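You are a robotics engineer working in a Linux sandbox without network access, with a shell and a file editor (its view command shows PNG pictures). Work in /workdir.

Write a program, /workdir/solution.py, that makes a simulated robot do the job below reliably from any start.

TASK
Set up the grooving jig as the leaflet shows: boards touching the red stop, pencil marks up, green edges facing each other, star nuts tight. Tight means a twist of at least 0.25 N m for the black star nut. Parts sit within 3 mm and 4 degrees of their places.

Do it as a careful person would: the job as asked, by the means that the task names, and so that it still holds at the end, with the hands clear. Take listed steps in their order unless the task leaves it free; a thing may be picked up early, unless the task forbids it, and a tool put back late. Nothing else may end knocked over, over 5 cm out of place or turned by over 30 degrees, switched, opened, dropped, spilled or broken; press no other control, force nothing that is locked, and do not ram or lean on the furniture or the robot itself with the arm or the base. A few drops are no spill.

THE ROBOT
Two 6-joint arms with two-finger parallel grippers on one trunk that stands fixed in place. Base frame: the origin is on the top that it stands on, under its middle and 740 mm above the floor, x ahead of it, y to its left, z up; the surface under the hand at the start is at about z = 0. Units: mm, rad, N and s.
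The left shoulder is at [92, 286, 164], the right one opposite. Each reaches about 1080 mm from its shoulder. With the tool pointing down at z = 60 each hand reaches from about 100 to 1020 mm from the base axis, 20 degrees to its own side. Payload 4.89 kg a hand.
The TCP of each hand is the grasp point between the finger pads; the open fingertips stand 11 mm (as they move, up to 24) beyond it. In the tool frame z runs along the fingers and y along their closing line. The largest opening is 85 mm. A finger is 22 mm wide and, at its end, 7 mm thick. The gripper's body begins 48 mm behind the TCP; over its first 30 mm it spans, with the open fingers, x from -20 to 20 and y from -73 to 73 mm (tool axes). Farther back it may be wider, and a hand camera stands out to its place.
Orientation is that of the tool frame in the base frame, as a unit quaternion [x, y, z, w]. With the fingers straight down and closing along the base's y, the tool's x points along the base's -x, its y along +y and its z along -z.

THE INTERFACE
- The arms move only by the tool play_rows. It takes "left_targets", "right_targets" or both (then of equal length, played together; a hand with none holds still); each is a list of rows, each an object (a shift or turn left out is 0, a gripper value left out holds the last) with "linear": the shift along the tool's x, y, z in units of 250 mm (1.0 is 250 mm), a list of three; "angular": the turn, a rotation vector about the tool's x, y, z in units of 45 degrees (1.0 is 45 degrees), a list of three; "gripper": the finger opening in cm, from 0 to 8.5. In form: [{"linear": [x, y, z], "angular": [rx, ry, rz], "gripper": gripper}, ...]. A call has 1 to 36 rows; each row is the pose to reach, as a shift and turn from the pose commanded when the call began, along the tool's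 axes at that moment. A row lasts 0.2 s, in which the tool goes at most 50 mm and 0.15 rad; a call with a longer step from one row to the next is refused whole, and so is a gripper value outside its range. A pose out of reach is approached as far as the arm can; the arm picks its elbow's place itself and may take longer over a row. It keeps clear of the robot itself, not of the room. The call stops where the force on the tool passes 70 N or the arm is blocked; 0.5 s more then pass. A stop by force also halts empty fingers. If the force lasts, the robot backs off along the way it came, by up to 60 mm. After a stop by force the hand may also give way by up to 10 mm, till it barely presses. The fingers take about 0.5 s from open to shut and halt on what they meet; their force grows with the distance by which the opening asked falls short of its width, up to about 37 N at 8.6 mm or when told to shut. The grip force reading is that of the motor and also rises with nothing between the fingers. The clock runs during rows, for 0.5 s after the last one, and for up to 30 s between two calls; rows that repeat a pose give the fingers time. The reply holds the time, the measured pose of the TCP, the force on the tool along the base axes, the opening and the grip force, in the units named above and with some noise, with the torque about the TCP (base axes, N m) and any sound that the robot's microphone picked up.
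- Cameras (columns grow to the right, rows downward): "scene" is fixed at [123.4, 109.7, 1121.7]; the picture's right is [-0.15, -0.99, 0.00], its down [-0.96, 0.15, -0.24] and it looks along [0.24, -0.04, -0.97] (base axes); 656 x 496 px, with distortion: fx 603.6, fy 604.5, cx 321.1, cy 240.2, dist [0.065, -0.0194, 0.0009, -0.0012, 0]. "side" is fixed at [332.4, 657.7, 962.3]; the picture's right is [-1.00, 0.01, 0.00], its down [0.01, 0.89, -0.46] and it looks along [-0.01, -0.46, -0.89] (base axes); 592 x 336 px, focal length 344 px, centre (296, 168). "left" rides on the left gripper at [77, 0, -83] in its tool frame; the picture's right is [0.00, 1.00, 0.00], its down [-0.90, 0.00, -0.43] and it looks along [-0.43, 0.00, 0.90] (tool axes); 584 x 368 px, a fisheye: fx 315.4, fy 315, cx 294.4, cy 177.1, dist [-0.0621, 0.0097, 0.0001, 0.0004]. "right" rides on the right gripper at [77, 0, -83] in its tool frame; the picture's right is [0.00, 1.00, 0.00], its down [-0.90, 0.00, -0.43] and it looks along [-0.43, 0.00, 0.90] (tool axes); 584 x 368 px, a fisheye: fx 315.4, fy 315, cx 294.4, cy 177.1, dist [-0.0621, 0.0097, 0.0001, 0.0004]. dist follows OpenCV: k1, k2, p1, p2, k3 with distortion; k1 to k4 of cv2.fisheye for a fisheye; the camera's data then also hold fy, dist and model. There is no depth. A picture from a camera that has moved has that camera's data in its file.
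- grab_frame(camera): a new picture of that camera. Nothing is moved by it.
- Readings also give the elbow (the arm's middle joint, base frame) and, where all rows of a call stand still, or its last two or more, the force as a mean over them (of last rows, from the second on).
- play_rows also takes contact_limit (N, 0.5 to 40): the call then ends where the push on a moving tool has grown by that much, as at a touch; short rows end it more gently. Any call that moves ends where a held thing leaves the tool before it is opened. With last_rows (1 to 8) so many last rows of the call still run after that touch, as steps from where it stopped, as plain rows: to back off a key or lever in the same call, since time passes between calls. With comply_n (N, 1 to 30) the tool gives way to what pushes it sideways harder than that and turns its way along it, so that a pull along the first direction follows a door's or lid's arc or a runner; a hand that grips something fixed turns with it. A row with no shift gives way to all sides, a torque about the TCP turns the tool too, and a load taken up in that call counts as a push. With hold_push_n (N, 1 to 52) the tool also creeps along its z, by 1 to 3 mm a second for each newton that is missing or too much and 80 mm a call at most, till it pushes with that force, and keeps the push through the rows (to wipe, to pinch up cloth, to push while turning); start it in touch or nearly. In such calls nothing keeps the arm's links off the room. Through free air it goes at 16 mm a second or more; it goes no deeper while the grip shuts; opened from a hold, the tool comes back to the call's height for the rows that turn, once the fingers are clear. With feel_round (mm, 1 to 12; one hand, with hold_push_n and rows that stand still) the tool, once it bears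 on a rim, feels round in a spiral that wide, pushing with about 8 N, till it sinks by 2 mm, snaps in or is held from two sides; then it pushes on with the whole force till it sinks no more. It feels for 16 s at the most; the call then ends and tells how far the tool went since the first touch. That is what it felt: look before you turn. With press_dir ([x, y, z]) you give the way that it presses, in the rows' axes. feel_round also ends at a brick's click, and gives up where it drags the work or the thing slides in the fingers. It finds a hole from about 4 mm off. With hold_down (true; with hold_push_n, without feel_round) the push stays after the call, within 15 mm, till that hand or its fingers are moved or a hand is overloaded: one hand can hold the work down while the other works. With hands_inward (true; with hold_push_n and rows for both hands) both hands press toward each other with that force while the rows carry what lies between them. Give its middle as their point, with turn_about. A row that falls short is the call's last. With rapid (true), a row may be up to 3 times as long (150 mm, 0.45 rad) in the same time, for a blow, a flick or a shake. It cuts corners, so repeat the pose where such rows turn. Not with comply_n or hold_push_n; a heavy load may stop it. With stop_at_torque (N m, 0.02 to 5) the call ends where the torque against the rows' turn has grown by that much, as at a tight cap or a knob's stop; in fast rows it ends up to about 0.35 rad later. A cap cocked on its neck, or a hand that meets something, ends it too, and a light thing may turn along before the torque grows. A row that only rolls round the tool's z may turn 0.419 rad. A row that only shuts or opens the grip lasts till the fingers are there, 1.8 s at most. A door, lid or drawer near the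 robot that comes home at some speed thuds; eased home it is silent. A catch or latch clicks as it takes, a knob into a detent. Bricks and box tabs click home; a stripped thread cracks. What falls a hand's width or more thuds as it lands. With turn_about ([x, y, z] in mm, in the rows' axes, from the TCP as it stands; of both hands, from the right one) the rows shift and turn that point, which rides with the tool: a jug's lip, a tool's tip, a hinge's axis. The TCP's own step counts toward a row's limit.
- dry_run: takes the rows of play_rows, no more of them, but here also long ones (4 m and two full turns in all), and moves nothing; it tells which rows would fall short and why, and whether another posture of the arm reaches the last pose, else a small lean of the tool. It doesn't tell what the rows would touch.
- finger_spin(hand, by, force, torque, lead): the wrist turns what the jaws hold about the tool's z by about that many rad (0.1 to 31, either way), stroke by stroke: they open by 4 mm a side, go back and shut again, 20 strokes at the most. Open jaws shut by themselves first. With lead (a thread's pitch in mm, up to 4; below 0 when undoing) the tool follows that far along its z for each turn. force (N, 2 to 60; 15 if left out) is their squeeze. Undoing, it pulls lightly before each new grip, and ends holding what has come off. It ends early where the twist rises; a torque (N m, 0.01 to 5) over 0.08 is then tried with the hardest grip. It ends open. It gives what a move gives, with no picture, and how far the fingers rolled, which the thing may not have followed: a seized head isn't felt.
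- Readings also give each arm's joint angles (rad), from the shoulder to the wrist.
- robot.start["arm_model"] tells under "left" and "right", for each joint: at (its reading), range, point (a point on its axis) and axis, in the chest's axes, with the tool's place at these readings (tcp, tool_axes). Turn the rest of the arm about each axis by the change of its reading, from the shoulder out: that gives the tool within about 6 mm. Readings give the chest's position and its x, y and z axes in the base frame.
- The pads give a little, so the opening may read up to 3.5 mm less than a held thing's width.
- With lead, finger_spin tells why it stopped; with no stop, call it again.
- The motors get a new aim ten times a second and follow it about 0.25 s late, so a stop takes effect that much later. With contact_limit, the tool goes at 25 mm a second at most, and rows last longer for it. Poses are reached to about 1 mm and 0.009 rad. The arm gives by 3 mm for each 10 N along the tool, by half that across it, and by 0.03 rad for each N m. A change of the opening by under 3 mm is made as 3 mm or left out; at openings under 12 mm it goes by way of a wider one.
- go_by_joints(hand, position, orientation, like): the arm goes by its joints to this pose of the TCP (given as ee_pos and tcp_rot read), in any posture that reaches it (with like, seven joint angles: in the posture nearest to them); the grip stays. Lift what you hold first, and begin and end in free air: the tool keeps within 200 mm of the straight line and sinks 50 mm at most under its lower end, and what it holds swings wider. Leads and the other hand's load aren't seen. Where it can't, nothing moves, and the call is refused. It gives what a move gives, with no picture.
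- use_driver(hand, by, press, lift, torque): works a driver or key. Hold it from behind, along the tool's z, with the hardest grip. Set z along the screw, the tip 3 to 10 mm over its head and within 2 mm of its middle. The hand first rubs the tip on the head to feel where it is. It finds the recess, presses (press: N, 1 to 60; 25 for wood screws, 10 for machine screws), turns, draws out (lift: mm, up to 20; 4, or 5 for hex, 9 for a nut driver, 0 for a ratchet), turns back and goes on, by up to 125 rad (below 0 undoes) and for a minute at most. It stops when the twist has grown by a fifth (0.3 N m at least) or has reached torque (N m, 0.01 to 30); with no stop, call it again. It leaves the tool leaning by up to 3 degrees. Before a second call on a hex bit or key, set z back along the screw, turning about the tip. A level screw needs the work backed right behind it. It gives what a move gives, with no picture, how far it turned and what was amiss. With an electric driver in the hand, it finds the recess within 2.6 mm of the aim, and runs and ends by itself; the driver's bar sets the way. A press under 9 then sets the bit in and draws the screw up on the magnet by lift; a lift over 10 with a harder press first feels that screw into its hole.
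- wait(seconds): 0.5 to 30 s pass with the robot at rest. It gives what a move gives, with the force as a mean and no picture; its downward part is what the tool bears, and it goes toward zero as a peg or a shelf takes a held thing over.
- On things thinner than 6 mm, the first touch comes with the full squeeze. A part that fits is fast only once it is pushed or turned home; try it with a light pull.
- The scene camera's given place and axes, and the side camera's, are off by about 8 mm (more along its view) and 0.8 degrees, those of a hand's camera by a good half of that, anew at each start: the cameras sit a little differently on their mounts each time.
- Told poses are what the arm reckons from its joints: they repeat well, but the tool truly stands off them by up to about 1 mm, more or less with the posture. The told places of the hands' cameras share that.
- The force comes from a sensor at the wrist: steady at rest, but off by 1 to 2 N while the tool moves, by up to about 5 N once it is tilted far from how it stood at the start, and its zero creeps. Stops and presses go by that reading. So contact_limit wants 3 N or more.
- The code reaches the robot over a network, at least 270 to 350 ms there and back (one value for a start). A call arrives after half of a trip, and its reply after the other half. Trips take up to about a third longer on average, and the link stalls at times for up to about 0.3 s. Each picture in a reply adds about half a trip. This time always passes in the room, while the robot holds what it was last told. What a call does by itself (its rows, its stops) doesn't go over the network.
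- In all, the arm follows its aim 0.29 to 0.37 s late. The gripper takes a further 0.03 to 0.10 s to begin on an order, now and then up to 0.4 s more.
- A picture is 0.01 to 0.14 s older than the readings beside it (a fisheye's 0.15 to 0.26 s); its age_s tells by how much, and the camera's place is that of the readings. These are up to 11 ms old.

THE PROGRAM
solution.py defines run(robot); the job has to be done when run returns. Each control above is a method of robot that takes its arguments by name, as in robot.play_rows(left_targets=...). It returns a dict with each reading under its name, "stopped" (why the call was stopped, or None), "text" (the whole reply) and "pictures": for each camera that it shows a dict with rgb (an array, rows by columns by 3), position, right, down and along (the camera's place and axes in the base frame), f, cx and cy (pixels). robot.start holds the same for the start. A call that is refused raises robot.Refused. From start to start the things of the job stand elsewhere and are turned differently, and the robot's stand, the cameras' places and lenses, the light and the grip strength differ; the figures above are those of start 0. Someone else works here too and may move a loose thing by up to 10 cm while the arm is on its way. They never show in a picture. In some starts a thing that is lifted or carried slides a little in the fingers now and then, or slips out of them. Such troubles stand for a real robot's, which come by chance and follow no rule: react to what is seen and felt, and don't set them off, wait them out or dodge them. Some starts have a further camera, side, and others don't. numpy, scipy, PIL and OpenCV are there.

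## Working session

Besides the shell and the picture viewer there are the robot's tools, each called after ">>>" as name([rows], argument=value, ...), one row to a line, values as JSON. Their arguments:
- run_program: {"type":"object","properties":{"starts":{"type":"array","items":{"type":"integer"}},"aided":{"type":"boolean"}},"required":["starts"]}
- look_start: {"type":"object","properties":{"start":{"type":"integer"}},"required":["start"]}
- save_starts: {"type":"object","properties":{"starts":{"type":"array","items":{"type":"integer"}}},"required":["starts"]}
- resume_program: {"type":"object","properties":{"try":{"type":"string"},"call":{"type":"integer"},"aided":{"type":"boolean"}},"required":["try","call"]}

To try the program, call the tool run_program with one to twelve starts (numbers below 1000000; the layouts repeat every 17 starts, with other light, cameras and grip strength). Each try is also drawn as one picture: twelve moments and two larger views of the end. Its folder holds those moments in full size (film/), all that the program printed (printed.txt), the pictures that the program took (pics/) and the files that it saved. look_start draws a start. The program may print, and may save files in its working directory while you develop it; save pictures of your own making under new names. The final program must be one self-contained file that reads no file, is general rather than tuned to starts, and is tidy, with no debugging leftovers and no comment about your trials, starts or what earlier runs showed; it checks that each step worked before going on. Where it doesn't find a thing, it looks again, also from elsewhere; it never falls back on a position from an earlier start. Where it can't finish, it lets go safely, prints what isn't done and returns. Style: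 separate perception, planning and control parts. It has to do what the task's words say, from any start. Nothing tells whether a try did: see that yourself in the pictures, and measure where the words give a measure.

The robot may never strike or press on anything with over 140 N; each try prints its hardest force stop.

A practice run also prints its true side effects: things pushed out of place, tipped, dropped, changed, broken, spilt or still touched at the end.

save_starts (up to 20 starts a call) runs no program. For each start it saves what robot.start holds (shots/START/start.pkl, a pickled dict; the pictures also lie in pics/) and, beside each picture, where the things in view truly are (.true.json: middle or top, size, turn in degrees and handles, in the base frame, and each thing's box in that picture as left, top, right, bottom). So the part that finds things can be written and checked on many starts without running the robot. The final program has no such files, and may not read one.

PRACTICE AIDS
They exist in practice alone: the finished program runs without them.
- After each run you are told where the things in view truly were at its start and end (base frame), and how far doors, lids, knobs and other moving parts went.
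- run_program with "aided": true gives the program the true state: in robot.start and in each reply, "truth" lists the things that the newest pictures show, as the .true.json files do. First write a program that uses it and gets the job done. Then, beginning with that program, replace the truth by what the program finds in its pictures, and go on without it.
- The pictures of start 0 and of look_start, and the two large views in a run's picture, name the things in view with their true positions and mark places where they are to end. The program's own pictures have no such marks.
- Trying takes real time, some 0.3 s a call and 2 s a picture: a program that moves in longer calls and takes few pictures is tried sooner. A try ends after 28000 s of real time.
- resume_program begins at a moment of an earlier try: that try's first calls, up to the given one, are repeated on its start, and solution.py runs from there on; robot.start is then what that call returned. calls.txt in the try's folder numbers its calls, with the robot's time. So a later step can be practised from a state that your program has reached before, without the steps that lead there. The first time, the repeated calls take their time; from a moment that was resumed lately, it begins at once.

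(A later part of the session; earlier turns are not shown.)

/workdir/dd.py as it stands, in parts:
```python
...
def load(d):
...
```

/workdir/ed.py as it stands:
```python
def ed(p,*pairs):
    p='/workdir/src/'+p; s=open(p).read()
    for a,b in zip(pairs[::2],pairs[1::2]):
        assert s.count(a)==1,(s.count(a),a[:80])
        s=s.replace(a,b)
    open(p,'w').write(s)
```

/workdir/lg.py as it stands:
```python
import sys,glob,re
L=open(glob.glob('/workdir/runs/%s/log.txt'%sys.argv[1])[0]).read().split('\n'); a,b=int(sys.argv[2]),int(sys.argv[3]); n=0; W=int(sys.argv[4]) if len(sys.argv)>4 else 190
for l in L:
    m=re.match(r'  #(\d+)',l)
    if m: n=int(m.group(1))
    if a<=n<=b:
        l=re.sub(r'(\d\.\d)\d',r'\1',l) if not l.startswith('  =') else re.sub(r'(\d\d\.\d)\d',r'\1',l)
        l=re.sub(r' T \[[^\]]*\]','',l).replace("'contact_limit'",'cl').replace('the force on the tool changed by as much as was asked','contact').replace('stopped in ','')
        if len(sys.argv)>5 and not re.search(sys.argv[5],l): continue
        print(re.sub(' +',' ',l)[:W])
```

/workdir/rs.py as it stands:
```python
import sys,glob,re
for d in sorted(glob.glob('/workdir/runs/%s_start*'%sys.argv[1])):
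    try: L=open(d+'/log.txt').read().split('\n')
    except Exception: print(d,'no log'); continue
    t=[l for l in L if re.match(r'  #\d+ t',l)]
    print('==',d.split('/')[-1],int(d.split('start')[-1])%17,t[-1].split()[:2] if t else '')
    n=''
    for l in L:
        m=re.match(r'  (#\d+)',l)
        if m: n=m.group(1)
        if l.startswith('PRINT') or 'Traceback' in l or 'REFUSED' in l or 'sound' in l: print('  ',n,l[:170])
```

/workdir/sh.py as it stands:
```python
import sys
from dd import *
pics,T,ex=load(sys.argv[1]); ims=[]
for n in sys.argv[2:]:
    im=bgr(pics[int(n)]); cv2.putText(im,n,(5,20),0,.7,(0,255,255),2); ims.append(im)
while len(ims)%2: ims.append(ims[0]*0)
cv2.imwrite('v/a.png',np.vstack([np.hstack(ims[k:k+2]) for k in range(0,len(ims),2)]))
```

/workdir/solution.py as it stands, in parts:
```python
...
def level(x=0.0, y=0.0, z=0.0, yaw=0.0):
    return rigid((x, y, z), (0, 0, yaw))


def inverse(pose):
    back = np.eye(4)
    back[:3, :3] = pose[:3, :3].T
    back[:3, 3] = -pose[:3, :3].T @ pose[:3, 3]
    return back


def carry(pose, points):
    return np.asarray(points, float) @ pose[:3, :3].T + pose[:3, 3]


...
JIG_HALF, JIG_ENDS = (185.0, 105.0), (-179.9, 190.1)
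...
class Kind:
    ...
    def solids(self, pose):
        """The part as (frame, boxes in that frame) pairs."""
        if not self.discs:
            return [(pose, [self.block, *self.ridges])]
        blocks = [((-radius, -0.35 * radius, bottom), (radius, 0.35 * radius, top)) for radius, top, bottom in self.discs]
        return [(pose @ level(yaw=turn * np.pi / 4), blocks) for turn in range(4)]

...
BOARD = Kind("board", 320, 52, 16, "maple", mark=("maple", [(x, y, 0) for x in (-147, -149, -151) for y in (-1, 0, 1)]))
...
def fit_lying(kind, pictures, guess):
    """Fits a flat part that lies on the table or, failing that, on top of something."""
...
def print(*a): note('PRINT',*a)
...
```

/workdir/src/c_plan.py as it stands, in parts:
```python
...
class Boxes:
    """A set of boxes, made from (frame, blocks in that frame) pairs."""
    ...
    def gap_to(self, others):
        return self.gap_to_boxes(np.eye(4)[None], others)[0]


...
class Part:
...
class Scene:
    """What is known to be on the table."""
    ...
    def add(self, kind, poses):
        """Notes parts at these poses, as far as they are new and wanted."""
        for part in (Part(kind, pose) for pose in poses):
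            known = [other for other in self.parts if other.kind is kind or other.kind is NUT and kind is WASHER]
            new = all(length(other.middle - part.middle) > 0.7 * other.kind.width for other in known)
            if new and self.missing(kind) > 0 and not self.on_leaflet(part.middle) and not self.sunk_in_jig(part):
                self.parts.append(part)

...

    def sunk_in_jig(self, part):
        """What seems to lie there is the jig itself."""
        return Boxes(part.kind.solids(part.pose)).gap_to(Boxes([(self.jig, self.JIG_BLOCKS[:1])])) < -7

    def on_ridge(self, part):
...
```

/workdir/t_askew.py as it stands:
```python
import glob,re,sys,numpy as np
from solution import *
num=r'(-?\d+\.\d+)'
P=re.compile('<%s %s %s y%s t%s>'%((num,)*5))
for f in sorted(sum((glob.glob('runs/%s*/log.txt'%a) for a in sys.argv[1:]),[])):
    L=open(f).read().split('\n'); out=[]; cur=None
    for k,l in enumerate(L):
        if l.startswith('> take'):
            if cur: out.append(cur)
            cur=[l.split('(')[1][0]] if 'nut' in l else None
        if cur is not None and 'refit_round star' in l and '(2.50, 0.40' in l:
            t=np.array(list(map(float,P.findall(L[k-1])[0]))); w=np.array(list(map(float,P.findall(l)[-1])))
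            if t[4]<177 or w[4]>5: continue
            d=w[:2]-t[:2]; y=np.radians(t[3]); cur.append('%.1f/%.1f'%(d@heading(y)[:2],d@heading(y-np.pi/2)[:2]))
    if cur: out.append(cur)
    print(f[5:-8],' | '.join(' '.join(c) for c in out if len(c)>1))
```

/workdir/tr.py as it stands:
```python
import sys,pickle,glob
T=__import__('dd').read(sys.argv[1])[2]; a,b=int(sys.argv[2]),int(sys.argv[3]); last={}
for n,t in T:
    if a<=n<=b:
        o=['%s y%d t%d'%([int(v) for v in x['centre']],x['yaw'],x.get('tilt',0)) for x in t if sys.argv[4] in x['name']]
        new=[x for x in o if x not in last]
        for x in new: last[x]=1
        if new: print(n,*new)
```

>>> run_program(starts=[122,123,124,125,126,127,136], aided=true)

```text
start 122: the program ran to its end; ended at 1700 s after 510 calls; force stops 0; side effects: none; picture: runs/026_start122/film.png
truly, at the start (base frame, mm): penciled maple board middle [300.0, 336.0, 8.0], turned -2.0 degrees; walnut fence strip middle [307.0, 573.0, 8.0], turned -125.0 degrees; green-edged guide rail middle [325.0, -220.0, 6.0], turned 90.0 degrees; penciled maple board middle [375.0, 419.0, 8.0], turned 0.0 degrees; walnut fence strip middle [327.0, -161.0, 8.0], turned -1.0 degrees; green-edged guide rail middle [113.0, -235.0, 6.0], turned 34.0 degrees; wide washer middle [503.0, 136.0, 18.0], turned -88.0 degrees; wide washer middle [504.0, 92.0, 18.0], turned -88.0 degrees; wide washer middle [506.0, 48.0, 18.0], turned -88.0 degrees; wide washer middle [507.0, 4.0, 18.0], turned -88.0 degrees; black star nut middle [476.0, 253.0, 22.0], turned 14.0 degrees; black star nut middle [457.0, -40.0, 13.0], turned 136.0 degrees; black star nut middle [388.0, -282.0, 13.0], turned -173.0 degrees; black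 star nut middle [515.0, -212.0, 13.0], turned -166.0 degrees; hardware board middle [505.0, 70.0, 9.0], turned -88.0 degrees; grooving jig leaflet middle [670.0, 120.0, 133.0], turned -92.0 degrees
truly, at the end (base frame, mm): penciled maple board middle [305.0, 80.0, 26.0], turned -90.0 degrees; walnut fence strip middle [402.0, 80.0, 26.0], turned -90.0 degrees; green-edged guide rail middle [331.0, 142.0, 40.0], turned 90.0 degrees; penciled maple board middle [357.0, 80.0, 26.0], turned -90.0 degrees; walnut fence strip middle [258.0, 80.0, 26.0], turned -90.0 degrees; green-edged guide rail middle [331.0, 18.0, 40.0], turned -90.0 degrees; wide washer middle [259.0, 142.0, 47.0], turned 10.0 degrees; wide washer middle [401.0, 143.0, 47.0], turned -99.0 degrees; wide washer middle [401.0, 17.0, 47.0], turned -22.0 degrees; wide washer middle [259.0, 18.0, 47.0], turned -19.0 degrees; black star nut middle [259.0, 142.0, 60.0], turned -124.0 degrees; black star nut middle [401.0, 142.0, 60.0], turned 3.0 degrees; black star nut middle [401.0, 17.0, 60.0], turned 38.0 degrees; black star nut middle [259.0, 17.0, 60.0], turned 83.0 degrees; pointed walnut brace middle [283.0, 927.0, 15.0], turned 0.0 degrees; pointed walnut brace middle [387.0, 927.0, 15.0], turned 0.0 degrees

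start 123: the program ran to its end; ended at 1680 s after 529 calls; force stops 0; side effects: none; picture: runs/026_start123/film.png
truly, at the start (base frame, mm): penciled maple board middle [262.0, 113.0, 8.0], turned 9.0 degrees; walnut fence strip middle [379.0, 354.0, 8.0], turned 1.0 degrees; green-edged guide rail middle [309.0, -453.0, 6.0], turned -74.0 degrees; penciled maple board middle [329.0, 218.0, 8.0], turned -4.0 degrees; walnut fence strip middle [352.0, -359.0, 8.0], turned -8.0 degrees; green-edged guide rail middle [308.0, -576.0, 6.0], turned 109.0 degrees; wide washer middle [524.0, -84.0, 18.0], turned -90.0 degrees; wide washer middle [524.0, -128.0, 18.0], turned -90.0 degrees; wide washer middle [525.0, -172.0, 18.0], turned -90.0 degrees; wide washer middle [525.0, -216.0, 18.0], turned -90.0 degrees; black star nut middle [542.0, 90.0, 13.0], turned -6.0 degrees; black star nut middle [527.0, -276.0, 22.0], turned -8.0 degrees; black star nut middle [468.0, 95.0, 13.0], turned -108.0 degrees; black star nut middle [526.0, -411.0, 13.0], turned -15.0 degrees; grooving jig leaflet middle [681.0, -100.0, 133.0], turned -90.0 degrees; hardware board middle [525.0, -150.0, 9.0], turned -90.0 degrees
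truly, at the end (base frame, mm): penciled maple board middle [305.0, -120.0, 26.0], turned -90.0 degrees; walnut fence strip middle [401.0, -120.0, 26.0], turned 90.0 degrees; green-edged guide rail middle [329.0, -58.0, 40.0], turned 90.0 degrees; penciled maple board middle [357.0, -120.0, 26.0], turned -90.0 degrees; walnut fence strip middle [259.0, -120.0, 26.0], turned -90.0 degrees; green-edged guide rail middle [330.0, -183.0, 40.0], turned -90.0 degrees; wide washer middle [401.0, -58.0, 47.0], turned -153.0 degrees; wide washer middle [401.0, -183.0, 47.0], turned -88.0 degrees; black star nut middle [401.0, -183.0, 60.0], turned -99.0 degrees; black star nut middle [259.0, -58.0, 60.0], turned -128.0 degrees; black star nut middle [401.0, -58.0, 60.0], turned 24.0 degrees; black star nut middle [259.0, -183.0, 60.0], turned -153.0 degrees; pointed walnut brace middle [387.0, 727.0, 15.0], turned 0.0 degrees; short lattice bar middle [335.0, 805.0, 15.0], turned 0.0 degrees; pointed walnut brace middle [387.0, 760.0, 15.0], turned 0.0 degrees; short lattice bar middle [335.0, 835.0, 15.0], turned 0.0 degrees

start 124: the program ran to its end; ended at 1600 s after 483 calls; force stops 0; side effects: none; picture: runs/026_start124/film.png
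truly, at the start (base frame, mm): penciled maple board middle [280.0, 132.0, 8.0], turned -5.0 degrees; walnut fence strip middle [416.0, 362.0, 8.0], turned 0.0 degrees; green-edged guide rail middle [351.0, -429.0, 6.0], turned 92.0 degrees; penciled maple board middle [400.0, 216.0, 8.0], turned 0.0 degrees; walnut fence strip middle [335.0, -356.0, 8.0], turned 1.0 degrees; green-edged guide rail middle [340.0, -493.0, 6.0], turned 90.0 degrees; wide washer middle [495.0, -54.0, 18.0], turned -90.0 degrees; wide washer middle [495.0, -98.0, 18.0], turned -90.0 degrees; wide washer middle [495.0, -142.0, 18.0], turned -90.0 degrees; wide washer middle [495.0, -186.0, 18.0], turned -90.0 degrees; black star nut middle [510.0, 58.0, 22.0], turned 1.0 degrees; black star nut middle [542.0, -105.0, 13.0], turned 171.0 degrees; black star nut middle [519.0, -421.0, 13.0], turned 63.0 degrees; black star nut middle [202.0, -440.0, 13.0], turned 89.0 degrees; grooving jig leaflet middle [679.0, -120.0, 133.0], turned -90.0 degrees; hardware board middle [495.0, -120.0, 9.0], turned -90.0 degrees
truly, at the end (base frame, mm): penciled maple board middle [304.0, -120.0, 26.0], turned -90.0 degrees; walnut fence strip middle [401.0, -120.0, 26.0], turned -90.0 degrees; green-edged guide rail middle [331.0, -58.0, 40.0], turned 90.0 degrees; penciled maple board middle [356.0, -120.0, 26.0], turned -90.0 degrees; walnut fence strip middle [259.0, -120.0, 26.0], turned 90.0 degrees; green-edged guide rail middle [330.0, -183.0, 40.0], turned -90.0 degrees; wide washer middle [259.0, -58.0, 47.0], turned 162.0 degrees; wide washer middle [401.0, -58.0, 47.0], turned -158.0 degrees; wide washer middle [401.0, -183.0, 47.0], turned -12.0 degrees; wide washer middle [259.0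, -182.0, 47.0], turned -179.0 degrees; black star nut middle [259.0, -58.0, 60.0], turned -124.0 degrees; black star nut middle [401.0, -58.0, 60.0], turned 28.0 degrees; black star nut middle [259.0, -183.0, 60.0], turned -33.0 degrees; black star nut middle [401.0, -183.0, 60.0], turned 147.0 degrees

start 125: the program ran to its end; ended at 1657 s after 512 calls; force stops 0; side effects: none; picture: runs/026_start125/film.png
truly, at the start (base frame, mm): penciled maple board middle [375.0, 135.0, 8.0], turned 0.0 degrees; walnut fence strip middle [403.0, 376.0, 8.0], turned 16.0 degrees; green-edged guide rail middle [308.0, -416.0, 6.0], turned 89.0 degrees; penciled maple board middle [370.0, 222.0, 8.0], turned 7.0 degrees; walnut fence strip middle [322.0, -349.0, 8.0], turned 1.0 degrees; green-edged guide rail middle [243.0, -557.0, 6.0], turned -155.0 degrees; wide washer middle [495.0, -54.0, 18.0], turned -90.0 degrees; wide washer middle [495.0, -98.0, 18.0], turned -90.0 degrees; wide washer middle [495.0, -142.0, 18.0], turned -90.0 degrees; wide washer middle [495.0, -186.0, 18.0], turned -90.0 degrees; black star nut middle [495.0, 58.0, 22.0], turned -90.0 degrees; black star nut middle [460.0, -1.0, 13.0], turned -24.0 degrees; black star nut middle [548.0, -166.0, 13.0], turned -174.0 degrees; black star nut middle [448.0, -76.0, 15.0], turned 7.0 degrees; grooving jig leaflet middle [679.0, -120.0, 133.0], turned -90.0 degrees; hardware board middle [495.0, -120.0, 9.0], turned -90.0 degrees
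truly, at the end (base frame, mm): penciled maple board middle [304.0, -120.0, 26.0], turned -90.0 degrees; walnut fence strip middle [400.0, -120.0, 26.0], turned 90.0 degrees; green-edged guide rail middle [330.0, -58.0, 40.0], turned 90.0 degrees; penciled maple board middle [356.0, -120.0, 26.0], turned -90.0 degrees; walnut fence strip middle [258.0, -120.0, 26.0], turned 90.0 degrees; green-edged guide rail middle [331.0, -183.0, 40.0], turned -90.0 degrees; wide washer middle [258.0, -57.0, 47.0], turned -81.0 degrees; wide washer middle [401.0, -57.0, 47.0], turned -78.0 degrees; wide washer middle [401.0, -183.0, 47.0], turned -68.0 degrees; wide washer middle [259.0, -183.0, 47.0], turned -156.0 degrees; black star nut middle [259.0, -58.0, 60.0], turned 148.0 degrees; black star nut middle [401.0, -58.0, 60.0], turned 177.0 degrees; black star nut middle [259.0, -183.0, 60.0], turned 21.0 degrees; black star nut middle [401.0, -183.0, 60.0], turned -152.0 degrees; pointed walnut brace middle [387.0, 727.0, 15.0], turned 0.0 degrees; short lattice bar middle [335.0, 805.0, 15.0], turned 0.0 degrees

start 126: the program ran to its end; ended at 4075 s after 1310 calls; force stops 0; side effects: none; picture: runs/026_start126/film.png
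truly, at the start (base frame, mm): penciled maple board middle [370.0, 143.0, 8.0], turned 0.0 degrees; walnut fence strip middle [316.0, 362.0, 8.0], turned 158.0 degrees; green-edged guide rail middle [328.0, -415.0, 6.0], turned 86.0 degrees; penciled maple board middle [373.0, 222.0, 8.0], turned 1.0 degrees; walnut fence strip middle [333.0, -350.0, 8.0], turned 3.0 degrees; green-edged guide rail middle [452.0, -551.0, 6.0], turned 67.0 degrees; wide washer middle [520.0, -67.0, 18.0], turned -88.0 degrees; wide washer middle [522.0, -111.0, 18.0], turned -88.0 degrees; wide washer middle [524.0, -155.0, 18.0], turned -88.0 degrees; wide washer middle [525.0, -199.0, 18.0], turned -88.0 degrees; black star nut middle [532.0, 55.0, 22.0], turned -55.0 degrees; black star nut middle [457.0, 65.0, 15.0], turned -68.0 degrees; black star nut middle [457.0, -276.0, 15.0], turned 58.0 degrees; black star nut middle [450.0, -135.0, 15.0], turned -175.0 degrees; grooving jig leaflet middle [679.0, -120.0, 133.0], turned -90.0 degrees; hardware board middle [523.0, -133.0, 9.0], turned -88.0 degrees
truly, at the end (base frame, mm): penciled maple board middle [304.0, -120.0, 26.0], turned -90.0 degrees; walnut fence strip middle [402.0, -120.0, 26.0], turned 90.0 degrees; green-edged guide rail middle [330.0, -57.0, 40.0], turned 90.0 degrees; penciled maple board middle [356.0, -120.0, 26.0], turned -90.0 degrees; walnut fence strip middle [258.0, -120.0, 26.0], turned 90.0 degrees; green-edged guide rail middle [330.0, -182.0, 40.0], turned -90.0 degrees; wide washer middle [259.0, -57.0, 47.0], turned -158.0 degrees; wide washer middle [401.0, -58.0, 47.0], turned -111.0 degrees; wide washer middle [401.0, -182.0, 47.0], turned -112.0 degrees; wide washer middle [259.0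, -182.0, 47.0], turned -157.0 degrees; black star nut middle [259.0, -58.0, 60.0], turned -158.0 degrees; black star nut middle [401.0, -183.0, 60.0], turned 80.0 degrees; black star nut middle [259.0, -183.0, 60.0], turned 175.0 degrees; black star nut middle [401.0, -58.0, 60.0], turned 21.0 degrees; pointed walnut brace middle [387.0, 727.0, 15.0], turned 0.0 degrees; short lattice bar middle [335.0, 805.0, 15.0], turned 0.0 degrees

start 127: the program ran to its end; ended at 1768 s after 578 calls; force stops 0; side effects: none; picture: runs/026_start127/film.png
truly, at the start (base frame, mm): penciled maple board middle [272.0, 179.0, 8.0], turned 4.0 degrees; walnut fence strip middle [374.0, 404.0, 8.0], turned -26.0 degrees; green-edged guide rail middle [266.0, -370.0, 6.0], turned 88.0 degrees; penciled maple board middle [311.0, 261.0, 8.0], turned 1.0 degrees; walnut fence strip middle [134.0, -286.0, 8.0], turned 170.0 degrees; green-edged guide rail middle [281.0, -439.0, 6.0], turned 85.0 degrees; wide washer middle [434.0, -17.0, 18.0], turned -90.0 degrees; wide washer middle [434.0, -61.0, 18.0], turned -90.0 degrees; wide washer middle [435.0, -105.0, 18.0], turned -90.0 degrees; wide washer middle [435.0, -149.0, 18.0], turned -90.0 degrees; black star nut middle [404.0, 94.0, 21.0], turned 30.0 degrees; black star nut middle [369.0, -280.0, 15.0], turned -15.0 degrees; black star nut middle [474.0, -223.0, 15.0], turned 126.0 degrees; black star nut middle [427.0, -361.0, 13.0], turned -41.0 degrees; grooving jig leaflet middle [627.0, -136.0, 133.0], turned -89.0 degrees; hardware board middle [434.0, -83.0, 9.0], turned -90.0 degrees
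truly, at the end (base frame, mm): penciled maple board middle [254.0, -70.0, 26.0], turned -90.0 degrees; walnut fence strip middle [208.0, -70.0, 26.0], turned -90.0 degrees; green-edged guide rail middle [280.0, -8.0, 40.0], turned 90.0 degrees; penciled maple board middle [306.0, -70.0, 26.0], turned -90.0 degrees; walnut fence strip middle [351.0, -70.0, 26.0], turned -90.0 degrees; green-edged guide rail middle [280.0, -132.0, 40.0], turned -90.0 degrees; wide washer middle [351.0, -133.0, 47.0], turned -157.0 degrees; black star nut middle [209.0, -8.0, 60.0], turned 140.0 degrees; black star nut middle [351.0, -8.0, 60.0], turned -138.0 degrees; black star nut middle [351.0, -133.0, 60.0], turned -5.0 degrees; black star nut middle [209.0, -133.0, 60.0], turned 144.0 degrees; pointed walnut brace middle [337.0, 777.0, 15.0], turned 0.0 degrees; pointed walnut brace middle [233.0, 777.0, 15.0], turned 0.0 degrees; pointed walnut brace middle [337.0, 810.0, 15.0], turned 0.0 degrees; pointed walnut brace middle [233.0, 810.0, 15.0], turned 0.0 degrees; short lattice bar middle [285.0, 855.0, 15.0], turned 0.0 degrees

start 136: the program ran to its end; ended at 1622 s after 512 calls; force stops 0; side effects: none; picture: runs/026_start136/film.png
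truly, at the start (base frame, mm): penciled maple board middle [349.0, 324.0, 8.0], turned 0.0 degrees; walnut fence strip middle [348.0, 533.0, 8.0], turned -5.0 degrees; green-edged guide rail middle [292.0, -215.0, 6.0], turned 85.0 degrees; penciled maple board middle [363.0, 416.0, 8.0], turned -2.0 degrees; walnut fence strip middle [297.0, -145.0, 8.0], turned 2.0 degrees; green-edged guide rail middle [268.0, -301.0, 6.0], turned -84.0 degrees; wide washer middle [495.0, 146.0, 18.0], turned -90.0 degrees; wide washer middle [495.0, 102.0, 18.0], turned -90.0 degrees; wide washer middle [495.0, 58.0, 18.0], turned -90.0 degrees; wide washer middle [495.0, 14.0, 18.0], turned -90.0 degrees; black star nut middle [495.0, 258.0, 22.0], turned -90.0 degrees; black star nut middle [544.0, 157.0, 13.0], turned -175.0 degrees; black star nut middle [226.0, -359.0, 13.0], turned 172.0 degrees; black star nut middle [462.0, -241.0, 13.0], turned 145.0 degrees; grooving jig leaflet middle [679.0, 80.0, 133.0], turned -90.0 degrees; hardware board middle [495.0, 80.0, 9.0], turned -90.0 degrees
truly, at the end (base frame, mm): penciled maple board middle [303.0, 80.0, 26.0], turned -90.0 degrees; walnut fence strip middle [401.0, 80.0, 26.0], turned -90.0 degrees; green-edged guide rail middle [330.0, 142.0, 40.0], turned 90.0 degrees; penciled maple board middle [356.0, 80.0, 26.0], turned -90.0 degrees; walnut fence strip middle [259.0, 80.0, 26.0], turned 90.0 degrees; green-edged guide rail middle [330.0, 18.0, 40.0], turned -90.0 degrees; wide washer middle [259.0, 143.0, 47.0], turned -4.0 degrees; wide washer middle [401.0, 142.0, 47.0], turned -112.0 degrees; wide washer middle [402.0, 18.0, 47.0], turned -23.0 degrees; wide washer middle [259.0, 17.0, 47.0],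 turned 3.0 degrees; black star nut middle [259.0, 142.0, 60.0], turned 58.0 degrees; black star nut middle [401.0, 142.0, 60.0], turned -11.0 degrees; black star nut middle [401.0, 17.0, 60.0], turned -97.0 degrees; black star nut middle [259.0, 17.0, 60.0], turned 168.0 degrees
```

```bash
cd /workdir; python3 rs.py 026 | cut -c1-120; grep -h "leant" runs/026*/log.txt | cut -c1-200 | head
```

```text
== 026_start122 3 ['#510', 't1699.9']
   #434 PRINT star nut 3: the star nut is not where it was
   #510 PRINT The jig is set up.
   #510 PRINT cpu 109 s, 306 MB
== 026_start123 4 ['#529', 't1679.7']
   #76 PRINT board 2: the board is not where it was
   #364 PRINT washer 4: the washer is not where it was
   #529 PRINT The jig is set up.
   #529 PRINT cpu 120 s, 307 MB
== 026_start124 5 ['#483', 't1599.8']
   #483 PRINT The jig is set up.
   #483 PRINT cpu 83 s, 307 MB
== 026_start125 6 ['#512', 't1656.6']
   #47 PRINT board 1: the board is not where it was
   #512 PRINT The jig is set up.
   #512 PRINT cpu 104 s, 311 MB
== 026_start126 7 ['#1310', 't4075.0']
   #74 PRINT board 2: stopped in row 26 (left hand): the held thing left the tool; the commanded pose is now the measure
   #200 PRINT board 2: no board is to be found
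   #324 PRINT board 2: no board is to be found
   #445 PRINT board 2: no board is to be found
   #573 PRINT board 2: no board is to be found
   #699 PRINT board 2: no board is to be found
   #819 PRINT board 2: no board is to be found
   #1002 PRINT guide rail 2: stopped in row 6 (right hand): the held thing left the tool; the commanded pose is now the 
   #1310 PRINT The jig is set up.
   #1310 PRINT cpu 636 s, 311 MB
== 026_start127 8 ['#578', 't1767.6']
   #390 PRINT star nut 1: the star nut sits askew in the fingers
   #529 PRINT star nut 4: stopped in row 6 (right hand): the held thing left the tool; the commanded pose is now the mea
   #578 PRINT The jig is set up.
   #578 PRINT cpu 119 s, 304 MB
== 026_start136 0 ['#512', 't1622.0']
   #512 PRINT The jig is set up.
   #512 PRINT cpu 93 s, 308 MB
```

```bash
cd /workdir && python3 tr.py 026_start126 60 900 "maple"; python3 lg.py 026_start126 66 90 170 "look|STOCK|STOP|= find_flat board"; python3 lg.py 026_start126 819 870 170 "STOCK|^>|find_flat board|measure_lying"; python3 lg.py 026_start126 74 200 200 "fit_lying board" | head -20
```

```text
60 [295, -127, 26] y-90 t0 [373, 222, 8] y1 t0
72 [372, 222, 106] y1 t0
74 [383, -27, 42] y-177 t19
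867 [383, -27, 143] y-177 t19
869 [366, -128, 109] y-90 t1
871 [366, -128, 66] y-90 t1
873 [366, -128, 46] y-90 t1
874 [366, -128, 27] y-90 t1
875 [366, -128, 26] y-90 t0
885 [304, -127, 26] y-90 t0
891 [356, -128, 26] y-90 t0
897 [304, -120, 26] y-90 t0
 #67 look left pic26 <372.8 221.4 128.0 y0.5 t180.0>
 #69 look left pic27 <373.7 222.3 54.7 y0.6 t180.0>
 #73 look left pic28 <373.2 222.3 127.7 y0.6 t180.0>
 #74 t205.4 l 36r <367.9 -30.4 129.8 y-165.3 t179.8> F [-0.3 0.3 0. ] gap 42.4 0.0 STOP row 26 (left hand): the held thing left the tool; the commanded pose is now the me
 #77 look left pic29 <368.0 -30.3 210.1 y-148.4 t179.6>
 #79 look left pic30 <368.1 -30.4 210.5 y-58.5 t179.7>
 #81 look left pic31 <367.8 -30.4 210.2 y121.4 t179.8>
 #83 look left pic32 <260.1 419.7 370.2 y179.9 t154.8>
 #85 look left pic33 <339.8 89.3 369.8 y180.0 t154.4>
 #87 look left pic34 <470.0 300.3 370.7 y179.9 t154.4>
 #90 look right pic35 <260.2 -420.0 370.0 y-179.9 t154.3>
 = find_flat board, (pic365, pic366), 4, 16 -> () 0.2s
 = find_flat board, (pic365, pic366), 4, 36 -> () 0.2s
 = find_flat board, (pic365, pic366), 4, 56 -> () 0.2s
> recover 
 = find_flat board, (pic367, pic368, pic369, pic370, pic371, pic372, pic373, pic374, pic375), 4, 16 -> ((<295.1 -127.2 33.6 y90.3 t0.19>, 0.84), (<383.7 -24.5 50.1 y3.38 
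 = find_flat board, (pic367, pic368, pic369, pic370, pic371, pic372, pic373, pic374, pic375), 4, 36 -> ((<295.1 -127.2 33.6 y90.3 t0.19>, 0.84), (<383.7 -24.5 50.0 y3.38 
 = find_flat board, (pic367, pic368, pic369, pic370, pic371, pic372, pic373, pic374, pic375), 4, 56 -> ((<383.8 -24.5 50.1 y3.38 t18.9>, 0.92), (<295.1 -127.2 33.6 y90.3 
STOCK strip(334 -350 16 y3 t0) strip(316 361 16 y-22 t0) rail(329 -415 12 y-4 t0) rail(452 -550 12 y-23 t0) board(523 -133 9 y-87 t0) r nut(534 58 33 y65 t1) r nut(466 67
> search board
 = find_flat board, (pic376, pic377), 4, 16 -> ((<383.3 -24.5 49.4 y3.22 t19.4>, 0.94), (<295.2 -127.5 34.2 y90.2 t0.20>, 0.85)) 1.2s
 = find_flat board, (pic376, pic377), 4, 36 -> ((<383.3 -24.5 49.4 y3.22 t19.4>, 0.94), (<303.2 -132.0 43.5 y90.2 t3.15>, 0.86)) 1.2s
 = find_flat board, (pic376, pic377), 4, 56 -> ((<383.4 -24.5 49.4 y3.22 t19.4>, 0.94), (<303.1 -132.1 43.4 y90.2 t3.12>, 0.86)) 1.0s
 = find_flat board, (pic378, pic379), 4, 16 -> ((<294.8 -127.1 34.8 y90.1 t0.81>, 0.79), (<382.9 -24.7 49.7 y3.28 t19.8>, 0.76)) 1.5s
 = find_flat board, (pic378, pic379), 4, 36 -> ((<294.8 -127.1 34.9 y90.1 t0.92>, 0.79), (<382.9 -24.7 49.7 y3.28 t19.8>, 0.76)) 1.5s
 = find_flat board, (pic378, pic379), 4, 56 -> ((<294.7 -127.1 35.1 y90.1 t1.06>, 0.79), (<382.9 -24.7 49.7 y3.28 t19.8>, 0.76)) 1.5s
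 = find_flat board, (pic380, pic381), 4, 16 -> ((<383.6 -24.8 49.2 y3.27 t19.3>, 0.94)) 0.7s
 = find_flat board, (pic380, pic381), 4, 36 -> ((<383.1 -24.4 48.5 y3.04 t19.9>, 0.95)) 0.4s
 = find_flat board, (pic380, pic381), 4, 56 -> () 0.1s
 = find_flat board, (pic382, pic383), 4, 16 -> ((<294.6 -127.2 33.5 y90.3 t0.30>, 0.81)) 0.7s
 = find_flat board, (pic382, pic383), 4, 36 -> ((<294.6 -127.2 33.5 y90.3 t0.29>, 0.81)) 0.7s
 = find_flat board, (pic382, pic383), 4, 56 -> ((<294.6 -127.2 33.5 y90.3 t0.29>, 0.81), (<381.2 -31.2 55.3 y3.24 t19.4>, 0.88)) 1.2s
> examine board<381.2 -31.2 55.3 y3.2 t19.4>
 = measure_lying board, (pic384, pic385), <381.2 -31.2 55.3 y3.24 t19.4> -> <383.4 -24.3 49.7 y3.35 t19.4> 0.5s
> take Grip(right board<383.4 -24.3 49.7 y3.3 t19.4> hold<-15.0 0.0 11.0 y180.0 t180.0> o70)
> lay right, <-8.0 -35.5 16.0 y0.0 t0.0>
> line_up right, <-8.0 -35.5 16.0 y0.0 t0.0>, 40, 0.7
 = fit_lying board, (pic29, pic30, pic31, pic32, pic33, pic34, pic35, pic36, pic37), <294.0 -122.2 16.0 y-90.0 t0.00> -> (<295.0 -127.3 33.6 y-89.7 t0.19>, 0.84) 2.3s
 = fit_lying board, (pic29, pic30, pic31, pic32, pic33, pic34, pic35, pic36, pic37), <393.0 -23.2 16.0 y2.00 t0.00> -> (<383.7 -24.8 50.2 y3.29 t19.2>, 0.92) 2.4s
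 = fit_lying board, (pic29, pic30, pic31, pic32, pic33, pic34, pic35, pic36, pic37), <294.0 -128.2 36.0 y-90.0 t0.00> -> (<295.0 -127.3 33.7 y-89.7 t0.20>, 0.84) 2.1s
 = fit_lying board, (pic29, pic30, pic31, pic32, pic33, pic34, pic35, pic36, pic37), <378.0 -26.2 36.0 y2.00 t0.00> -> (<383.7 -24.7 50.2 y3.29 t19.3>, 0.92) 2.1s
 = fit_lying board, (pic29, pic30, pic31, pic32, pic33, pic34, pic35, pic36, pic37), <378.0 -29.2 56.0 y2.00 t0.00> -> (<383.7 -24.8 50.2 y3.29 t19.2>, 0.92) 2.6s
 = fit_lying board, (pic29, pic30, pic31, pic32, pic33, pic34, pic35, pic36, pic37), <297.0 -128.2 56.0 y-90.0 t0.00> -> (<295.0 -127.3 33.7 y-89.7 t0.21>, 0.84) 2.4s
 = fit_lying board, (pic38, pic39), <388.0 -21.2 16.0 y2.00 t0.00> -> (<383.1 -24.5 49.5 y3.31 t19.0>, 0.94) 0.5s
 = fit_lying board, (pic39), <280.0 -120.2 16.0 y-90.0 t0.00> -> (<292.1 -125.6 29.9 y-89.8 t1.31>, 0.82) 0.3s
 = fit_lying board, (pic38, pic39), <379.0 -27.2 36.0 y2.00 t0.00> -> (<383.2 -24.5 49.5 y3.31 t19.1>, 0.94) 0.5s
 = fit_lying board, (pic39), <298.0 -129.2 36.0 y-90.0 t0.00> -> (<295.5 -127.9 34.0 y-89.8 t0.34>, 0.82) 0.3s
 = fit_lying board, (pic38, pic39), <376.0 -30.2 56.0 y2.00 t0.00> -> (<383.1 -24.5 49.5 y3.31 t19.1>, 0.94) 0.5s
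 = fit_lying board, (pic39), <313.0 -135.2 56.0 y-90.0 t0.00> -> (<295.7 -127.9 34.3 y-89.7 t0.31>, 0.82) 0.3s
 = fit_lying board, (pic40, pic41), <353.0 -21.2 16.0 y2.00 t0.00> -> (<382.1 -24.3 48.7 y3.22 t17.6>, 0.86) 0.6s
 = fit_lying board, (pic40, pic41), <299.0 -117.2 16.0 y-90.0 t0.00> -> (<295.3 -126.7 34.2 y-89.6 t0.47>, 0.82) 0.6s
 = fit_lying board, (pic40, pic41), <365.0 -24.2 36.0 y2.00 t0.00> -> (<382.0 -24.3 48.7 y3.21 t17.5>, 0.87) 0.6s
 = fit_lying board, (pic40, pic41), <293.0 -129.2 36.0 y-90.0 t0.00> -> (<295.3 -126.7 34.2 y-89.5 t0.45>, 0.82) 0.6s
 = fit_lying board, (pic40, pic41), <377.0 -30.2 56.0 y2.00 t0.00> -> (<382.1 -24.3 48.7 y3.21 t17.6>, 0.87) 0.6s
 = fit_lying board, (pic40, pic41), <290.0 -135.2 56.0 y-90.0 t0.00> -> (<295.3 -126.7 34.2 y-89.5 t0.46>, 0.82) 0.6s
 = fit_lying board, (pic42, pic43), <387.0 -21.2 16.0 y2.00 t0.00> -> (<383.8 -24.8 49.4 y3.33 t18.6>, 0.93) 0.5s
 = fit_lying board, (pic42, pic43), <396.0 -30.2 36.0 y6.00 t0.00> -> (<383.8 -24.8 49.4 y3.32 t18.6>, 0.93) 0.6s
```

```bash
cd /workdir && ./build.sh && python3 - <<'E'
from dd import *
from solution import *
pics,T,ex=load('026_start126'); sc=Scene(); sc.jig,sc.leaflet=ex['jig'],ex['leaflet']
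p,s=fit_lying(BOARD,[pics[38],pics[39]],level(388,-21,16,.03)); print(p,s,sc.sunk_in_jig(Part(BOARD,p)))
from ed import ed
ed('c_plan.py',"""    def sunk_in_jig(self, part):
        \"\"\"What seems to lie there is the jig itself.\"\"\"
        return Boxes(part.kind.solids(part.pose)).gap_to(Boxes([(self.jig, self.JIG_BLOCKS[:1])])) < -7
""","""    def within_jig(self, point):
        \"\"\"What seems to lie there is the jig's own plate.\"\"\"
        return (carry(inverse(self.jig), point) * (1, 1, 0) < JIG_HALF).all()
""")
ed('c_plan.py',"""        return (carry(inverse(self.jig), point) * (1, 1, 0) < JIG_HALF).all()
""","""        local = carry(inverse(self.jig), point)
        return local[2] < -3 and (abs(local[:2]) < np.subtract(JIG_HALF, 10)).all()
""","not self.sunk_in_jig(part)","not self.within_jig(part.middle)")
E
python3 sh.py 026_start126 29 38; for r in 122:434 123:364; do s=${r%:*}; n=${r#*:}; echo "== $s"; python3 lg.py 026_start$s $((n-6)) $((n+22)) 420 "^>|= measure|STOCK|PRINT" | sed 's/ndarray.*) -> /->/'; done; python3 lg.py 026_start122 0 50 700 STOCK;  python3 lg.py 026_start123 0 80 700 STOCK; python3 t_askew.py 026
```

```text
[[  0.99  -0.09   0.09 383.19]
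 [  0.06   0.95   0.31 -24.57]
 [ -0.11  -0.31   0.95  49.56]
 [  0.     0.     0.     1.  ]] 0.9362825788751714 True
== 122
 = measure_lying star nut, (pic148, pic149), <391.2 -283.5 22.2 y66.1 t1.12> -> <389.5 -282.7 25.1 y66.9 t0.00> 1.0s
> take Grip(right star nut<389.5 -282.7 25.1 y66.9 t0.0> hold<0.0 0.0 9.3 y180.0 t180.0> o58)
 = measure_again star nut, pic150, <389.5 -282.7 25.1 y66.9 t0.00> -> <389.6 -283.0 25.0 y66.9 t0.16> 0.4s
 = measure_again star nut, pic151, <389.6 -283.0 25.0 y66.9 t0.16> -> None 0.4s
PRINT star nut 3: the star nut is not where it was
> recover 
STOCK board(505 69 9 y-88 t0) r nut(517 -213 25 y73 t1) r nut(400 -358 26 y67 t3)
> examine star nut<516.5 -212.7 24.8 y72.6 t0.9>
== 123
> regrip washer<526.0 -381.3 24.7 y27.7 t16.4>, (<401.9 -182.6 53.0 y90.1 t0.0>, <401.9 -182.6 53.0 y120.1 t0.0>, <401.9 -182.6 53.0 y150.1 t0.0>, <401.9 -182.6 53.0 y-179.9 t0.0>, <401.9 -182.6 53.0 y-149.9 t0.0>, <401.9 -182.6 53.0 y-119.9 t0.0>, <401.9 -182.6 53.0 y-89.9 t0.0>, <401.9 -182.6 53.0 y-59.9 t0.0>, <401.9 -182.6 53.0 y-29.9 t0.0>, <401.9 -182.6 53.0 y0.1 t0.0>)
> examine washer<526.0 -381.3 24.7 y27.7 t16.4>
 = measure_lying washer, (pic130, pic131), <526.0 -381.3 24.7 y27.7 t16.4> -> None 0.2s
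PRINT washer 4: the washer is not where it was
> recover 
STOCK board(525 -150 9 y-90 t0) r nut(526 -411 24 y-75 t2) r nut(527 -276 33 y172 t1) r nut(542 90 23 y54 t5) r nut(469 96 23 y-48 t4) asher(525 -172 19 y20 t2)
> examine washer<525.3 -172.0 19.3 y19.7 t1.5>
STOCK board(300 335 16 y178 t0) board(375 418 16 y180 t0) strip(308 572 16 y55 t0) strip(327 -160 16 y-2 t0) rail(325 -220 12 y-0 t0) rail(114 -234 12 y-56 t0) board(505 69 9 y-88 t0) r nut(476 252 34 y12 t1) r nut(516 -212 26 y-46 t1) r nut(391 -284 22 y66 t1) r nut(460 -40 21 y-164 t0) asher(504 136 19 y-62 t2) asher(505 91 19 y-153 t3) asher(508 49 20 y82 t1) asher(509 5 20 y-89 t1)
STOCK board(330 218 16 y176 t0) board(263 113 16 y-170 t0) strip(380 354 16 y1 t0) strip(352 -359 16 y-8 t0) rail(308 -575 12 y19 t0) rail(309 -453 12 y-164 t0) board(525 -149 9 y-90 t0) r nut(536 93 34 y-69 t28) r nut(529 -413 19 y104 t3) r nut(469 96 23 y-109 t3) r nut(527 -275 34 y173 t1) asher(526 -215 19 y176 t3) asher(526 -381 25 y28 t16) asher(523 -83 21 y113 t2) asher(526 -127 19 y52 t2)
026_start122 l -0.7/-0.2 -0.9/0.0 -1.1/0.1 -1.0/0.1 -1.0/0.0 | l 0.3/-0.0 0.2/-0.2 -0.2/-0.1 -0.2/-0.2 -0.2/-0.2 | r -0.2/0.0 -0.5/0.0 -0.3/0.3 | r 0.2/0.3 0.3/0.5 0.2/0.5
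026_start123 l -0.2/-0.4 -0.3/-0.1 -0.2/-0.1 | r -0.5/-0.2 -0.3/-0.2 -0.8/-0.1 -0.8/-0.0 -0.6/-0.0 | r -0.4/-0.1 -0.5/-0.3 -0.4/-0.1 | r -0.0/0.2 -0.5/0.1 -0.3/0.1 -0.4/0.2 -0.4/0.2
026_start124 l 0.5/-0.0 0.6/-0.0 0.4/0.0 0.3/0.2 0.2/0.0 | r 0.7/-0.2 0.3/-0.0 0.4/0.2 0.7/0.1 0.7/0.2 | r 0.3/-0.2 0.3/-0.1 0.6/-0.1 0.5/-0.1 | r -0.0/0.1 0.7/-0.0 0.8/0.2
026_start125 l 0.7/-0.1 0.5/-0.2 1.2/-0.1 1.0/-0.1 0.7/-0.2 | l -0.2/-0.2 -0.2/-0.3 -0.2/-0.3 0.0/-0.3 -0.1/-0.2 | r 0.2/0.4 -0.2/0.4 -0.3/0.2 | r -0.3/0.0 -0.6/0.2 -0.4/0.3 -0.4/0.1
026_start126 l -0.4/-0.1 -0.7/-0.1 -0.2/-0.0 | r -0.5/-0.0 -0.4/0.0 | r -0.0/-0.3 -0.6/-0.5 -0.7/-0.5 -0.3/-0.6 -0.5/-0.5 | l -0.7/-0.1 -0.6/-0.2 -0.8/-0.1
026_start127 l 1.0/-0.1 1.6/-0.4 0.8/-0.3 | r 0.1/-0.3 -0.6/-0.2 -0.7/0.1 -0.6/0.2 -0.1/0.3 | r -0.9/0.2 -1.3/0.3 -1.3/0.3 -0.9/0.0 | r -0.5/-0.0 -0.5/0.0 -0.4/0.2 | r -0.3/0.0 | r 0.6/0.1 0.4/-0.0 0.2/0.0
026_start136 l 0.4/-0.1 0.3/-0.0 0.3/-0.0 0.4/0.1 | l 0.7/-0.1 0.4/0.1 0.4/-0.1 | r 0.8/0.2 -0.1/0.5 0.0/0.5 | r -0.2/-0.3 -0.1/0.0 0.1/0.4 -0.2/0.4
```

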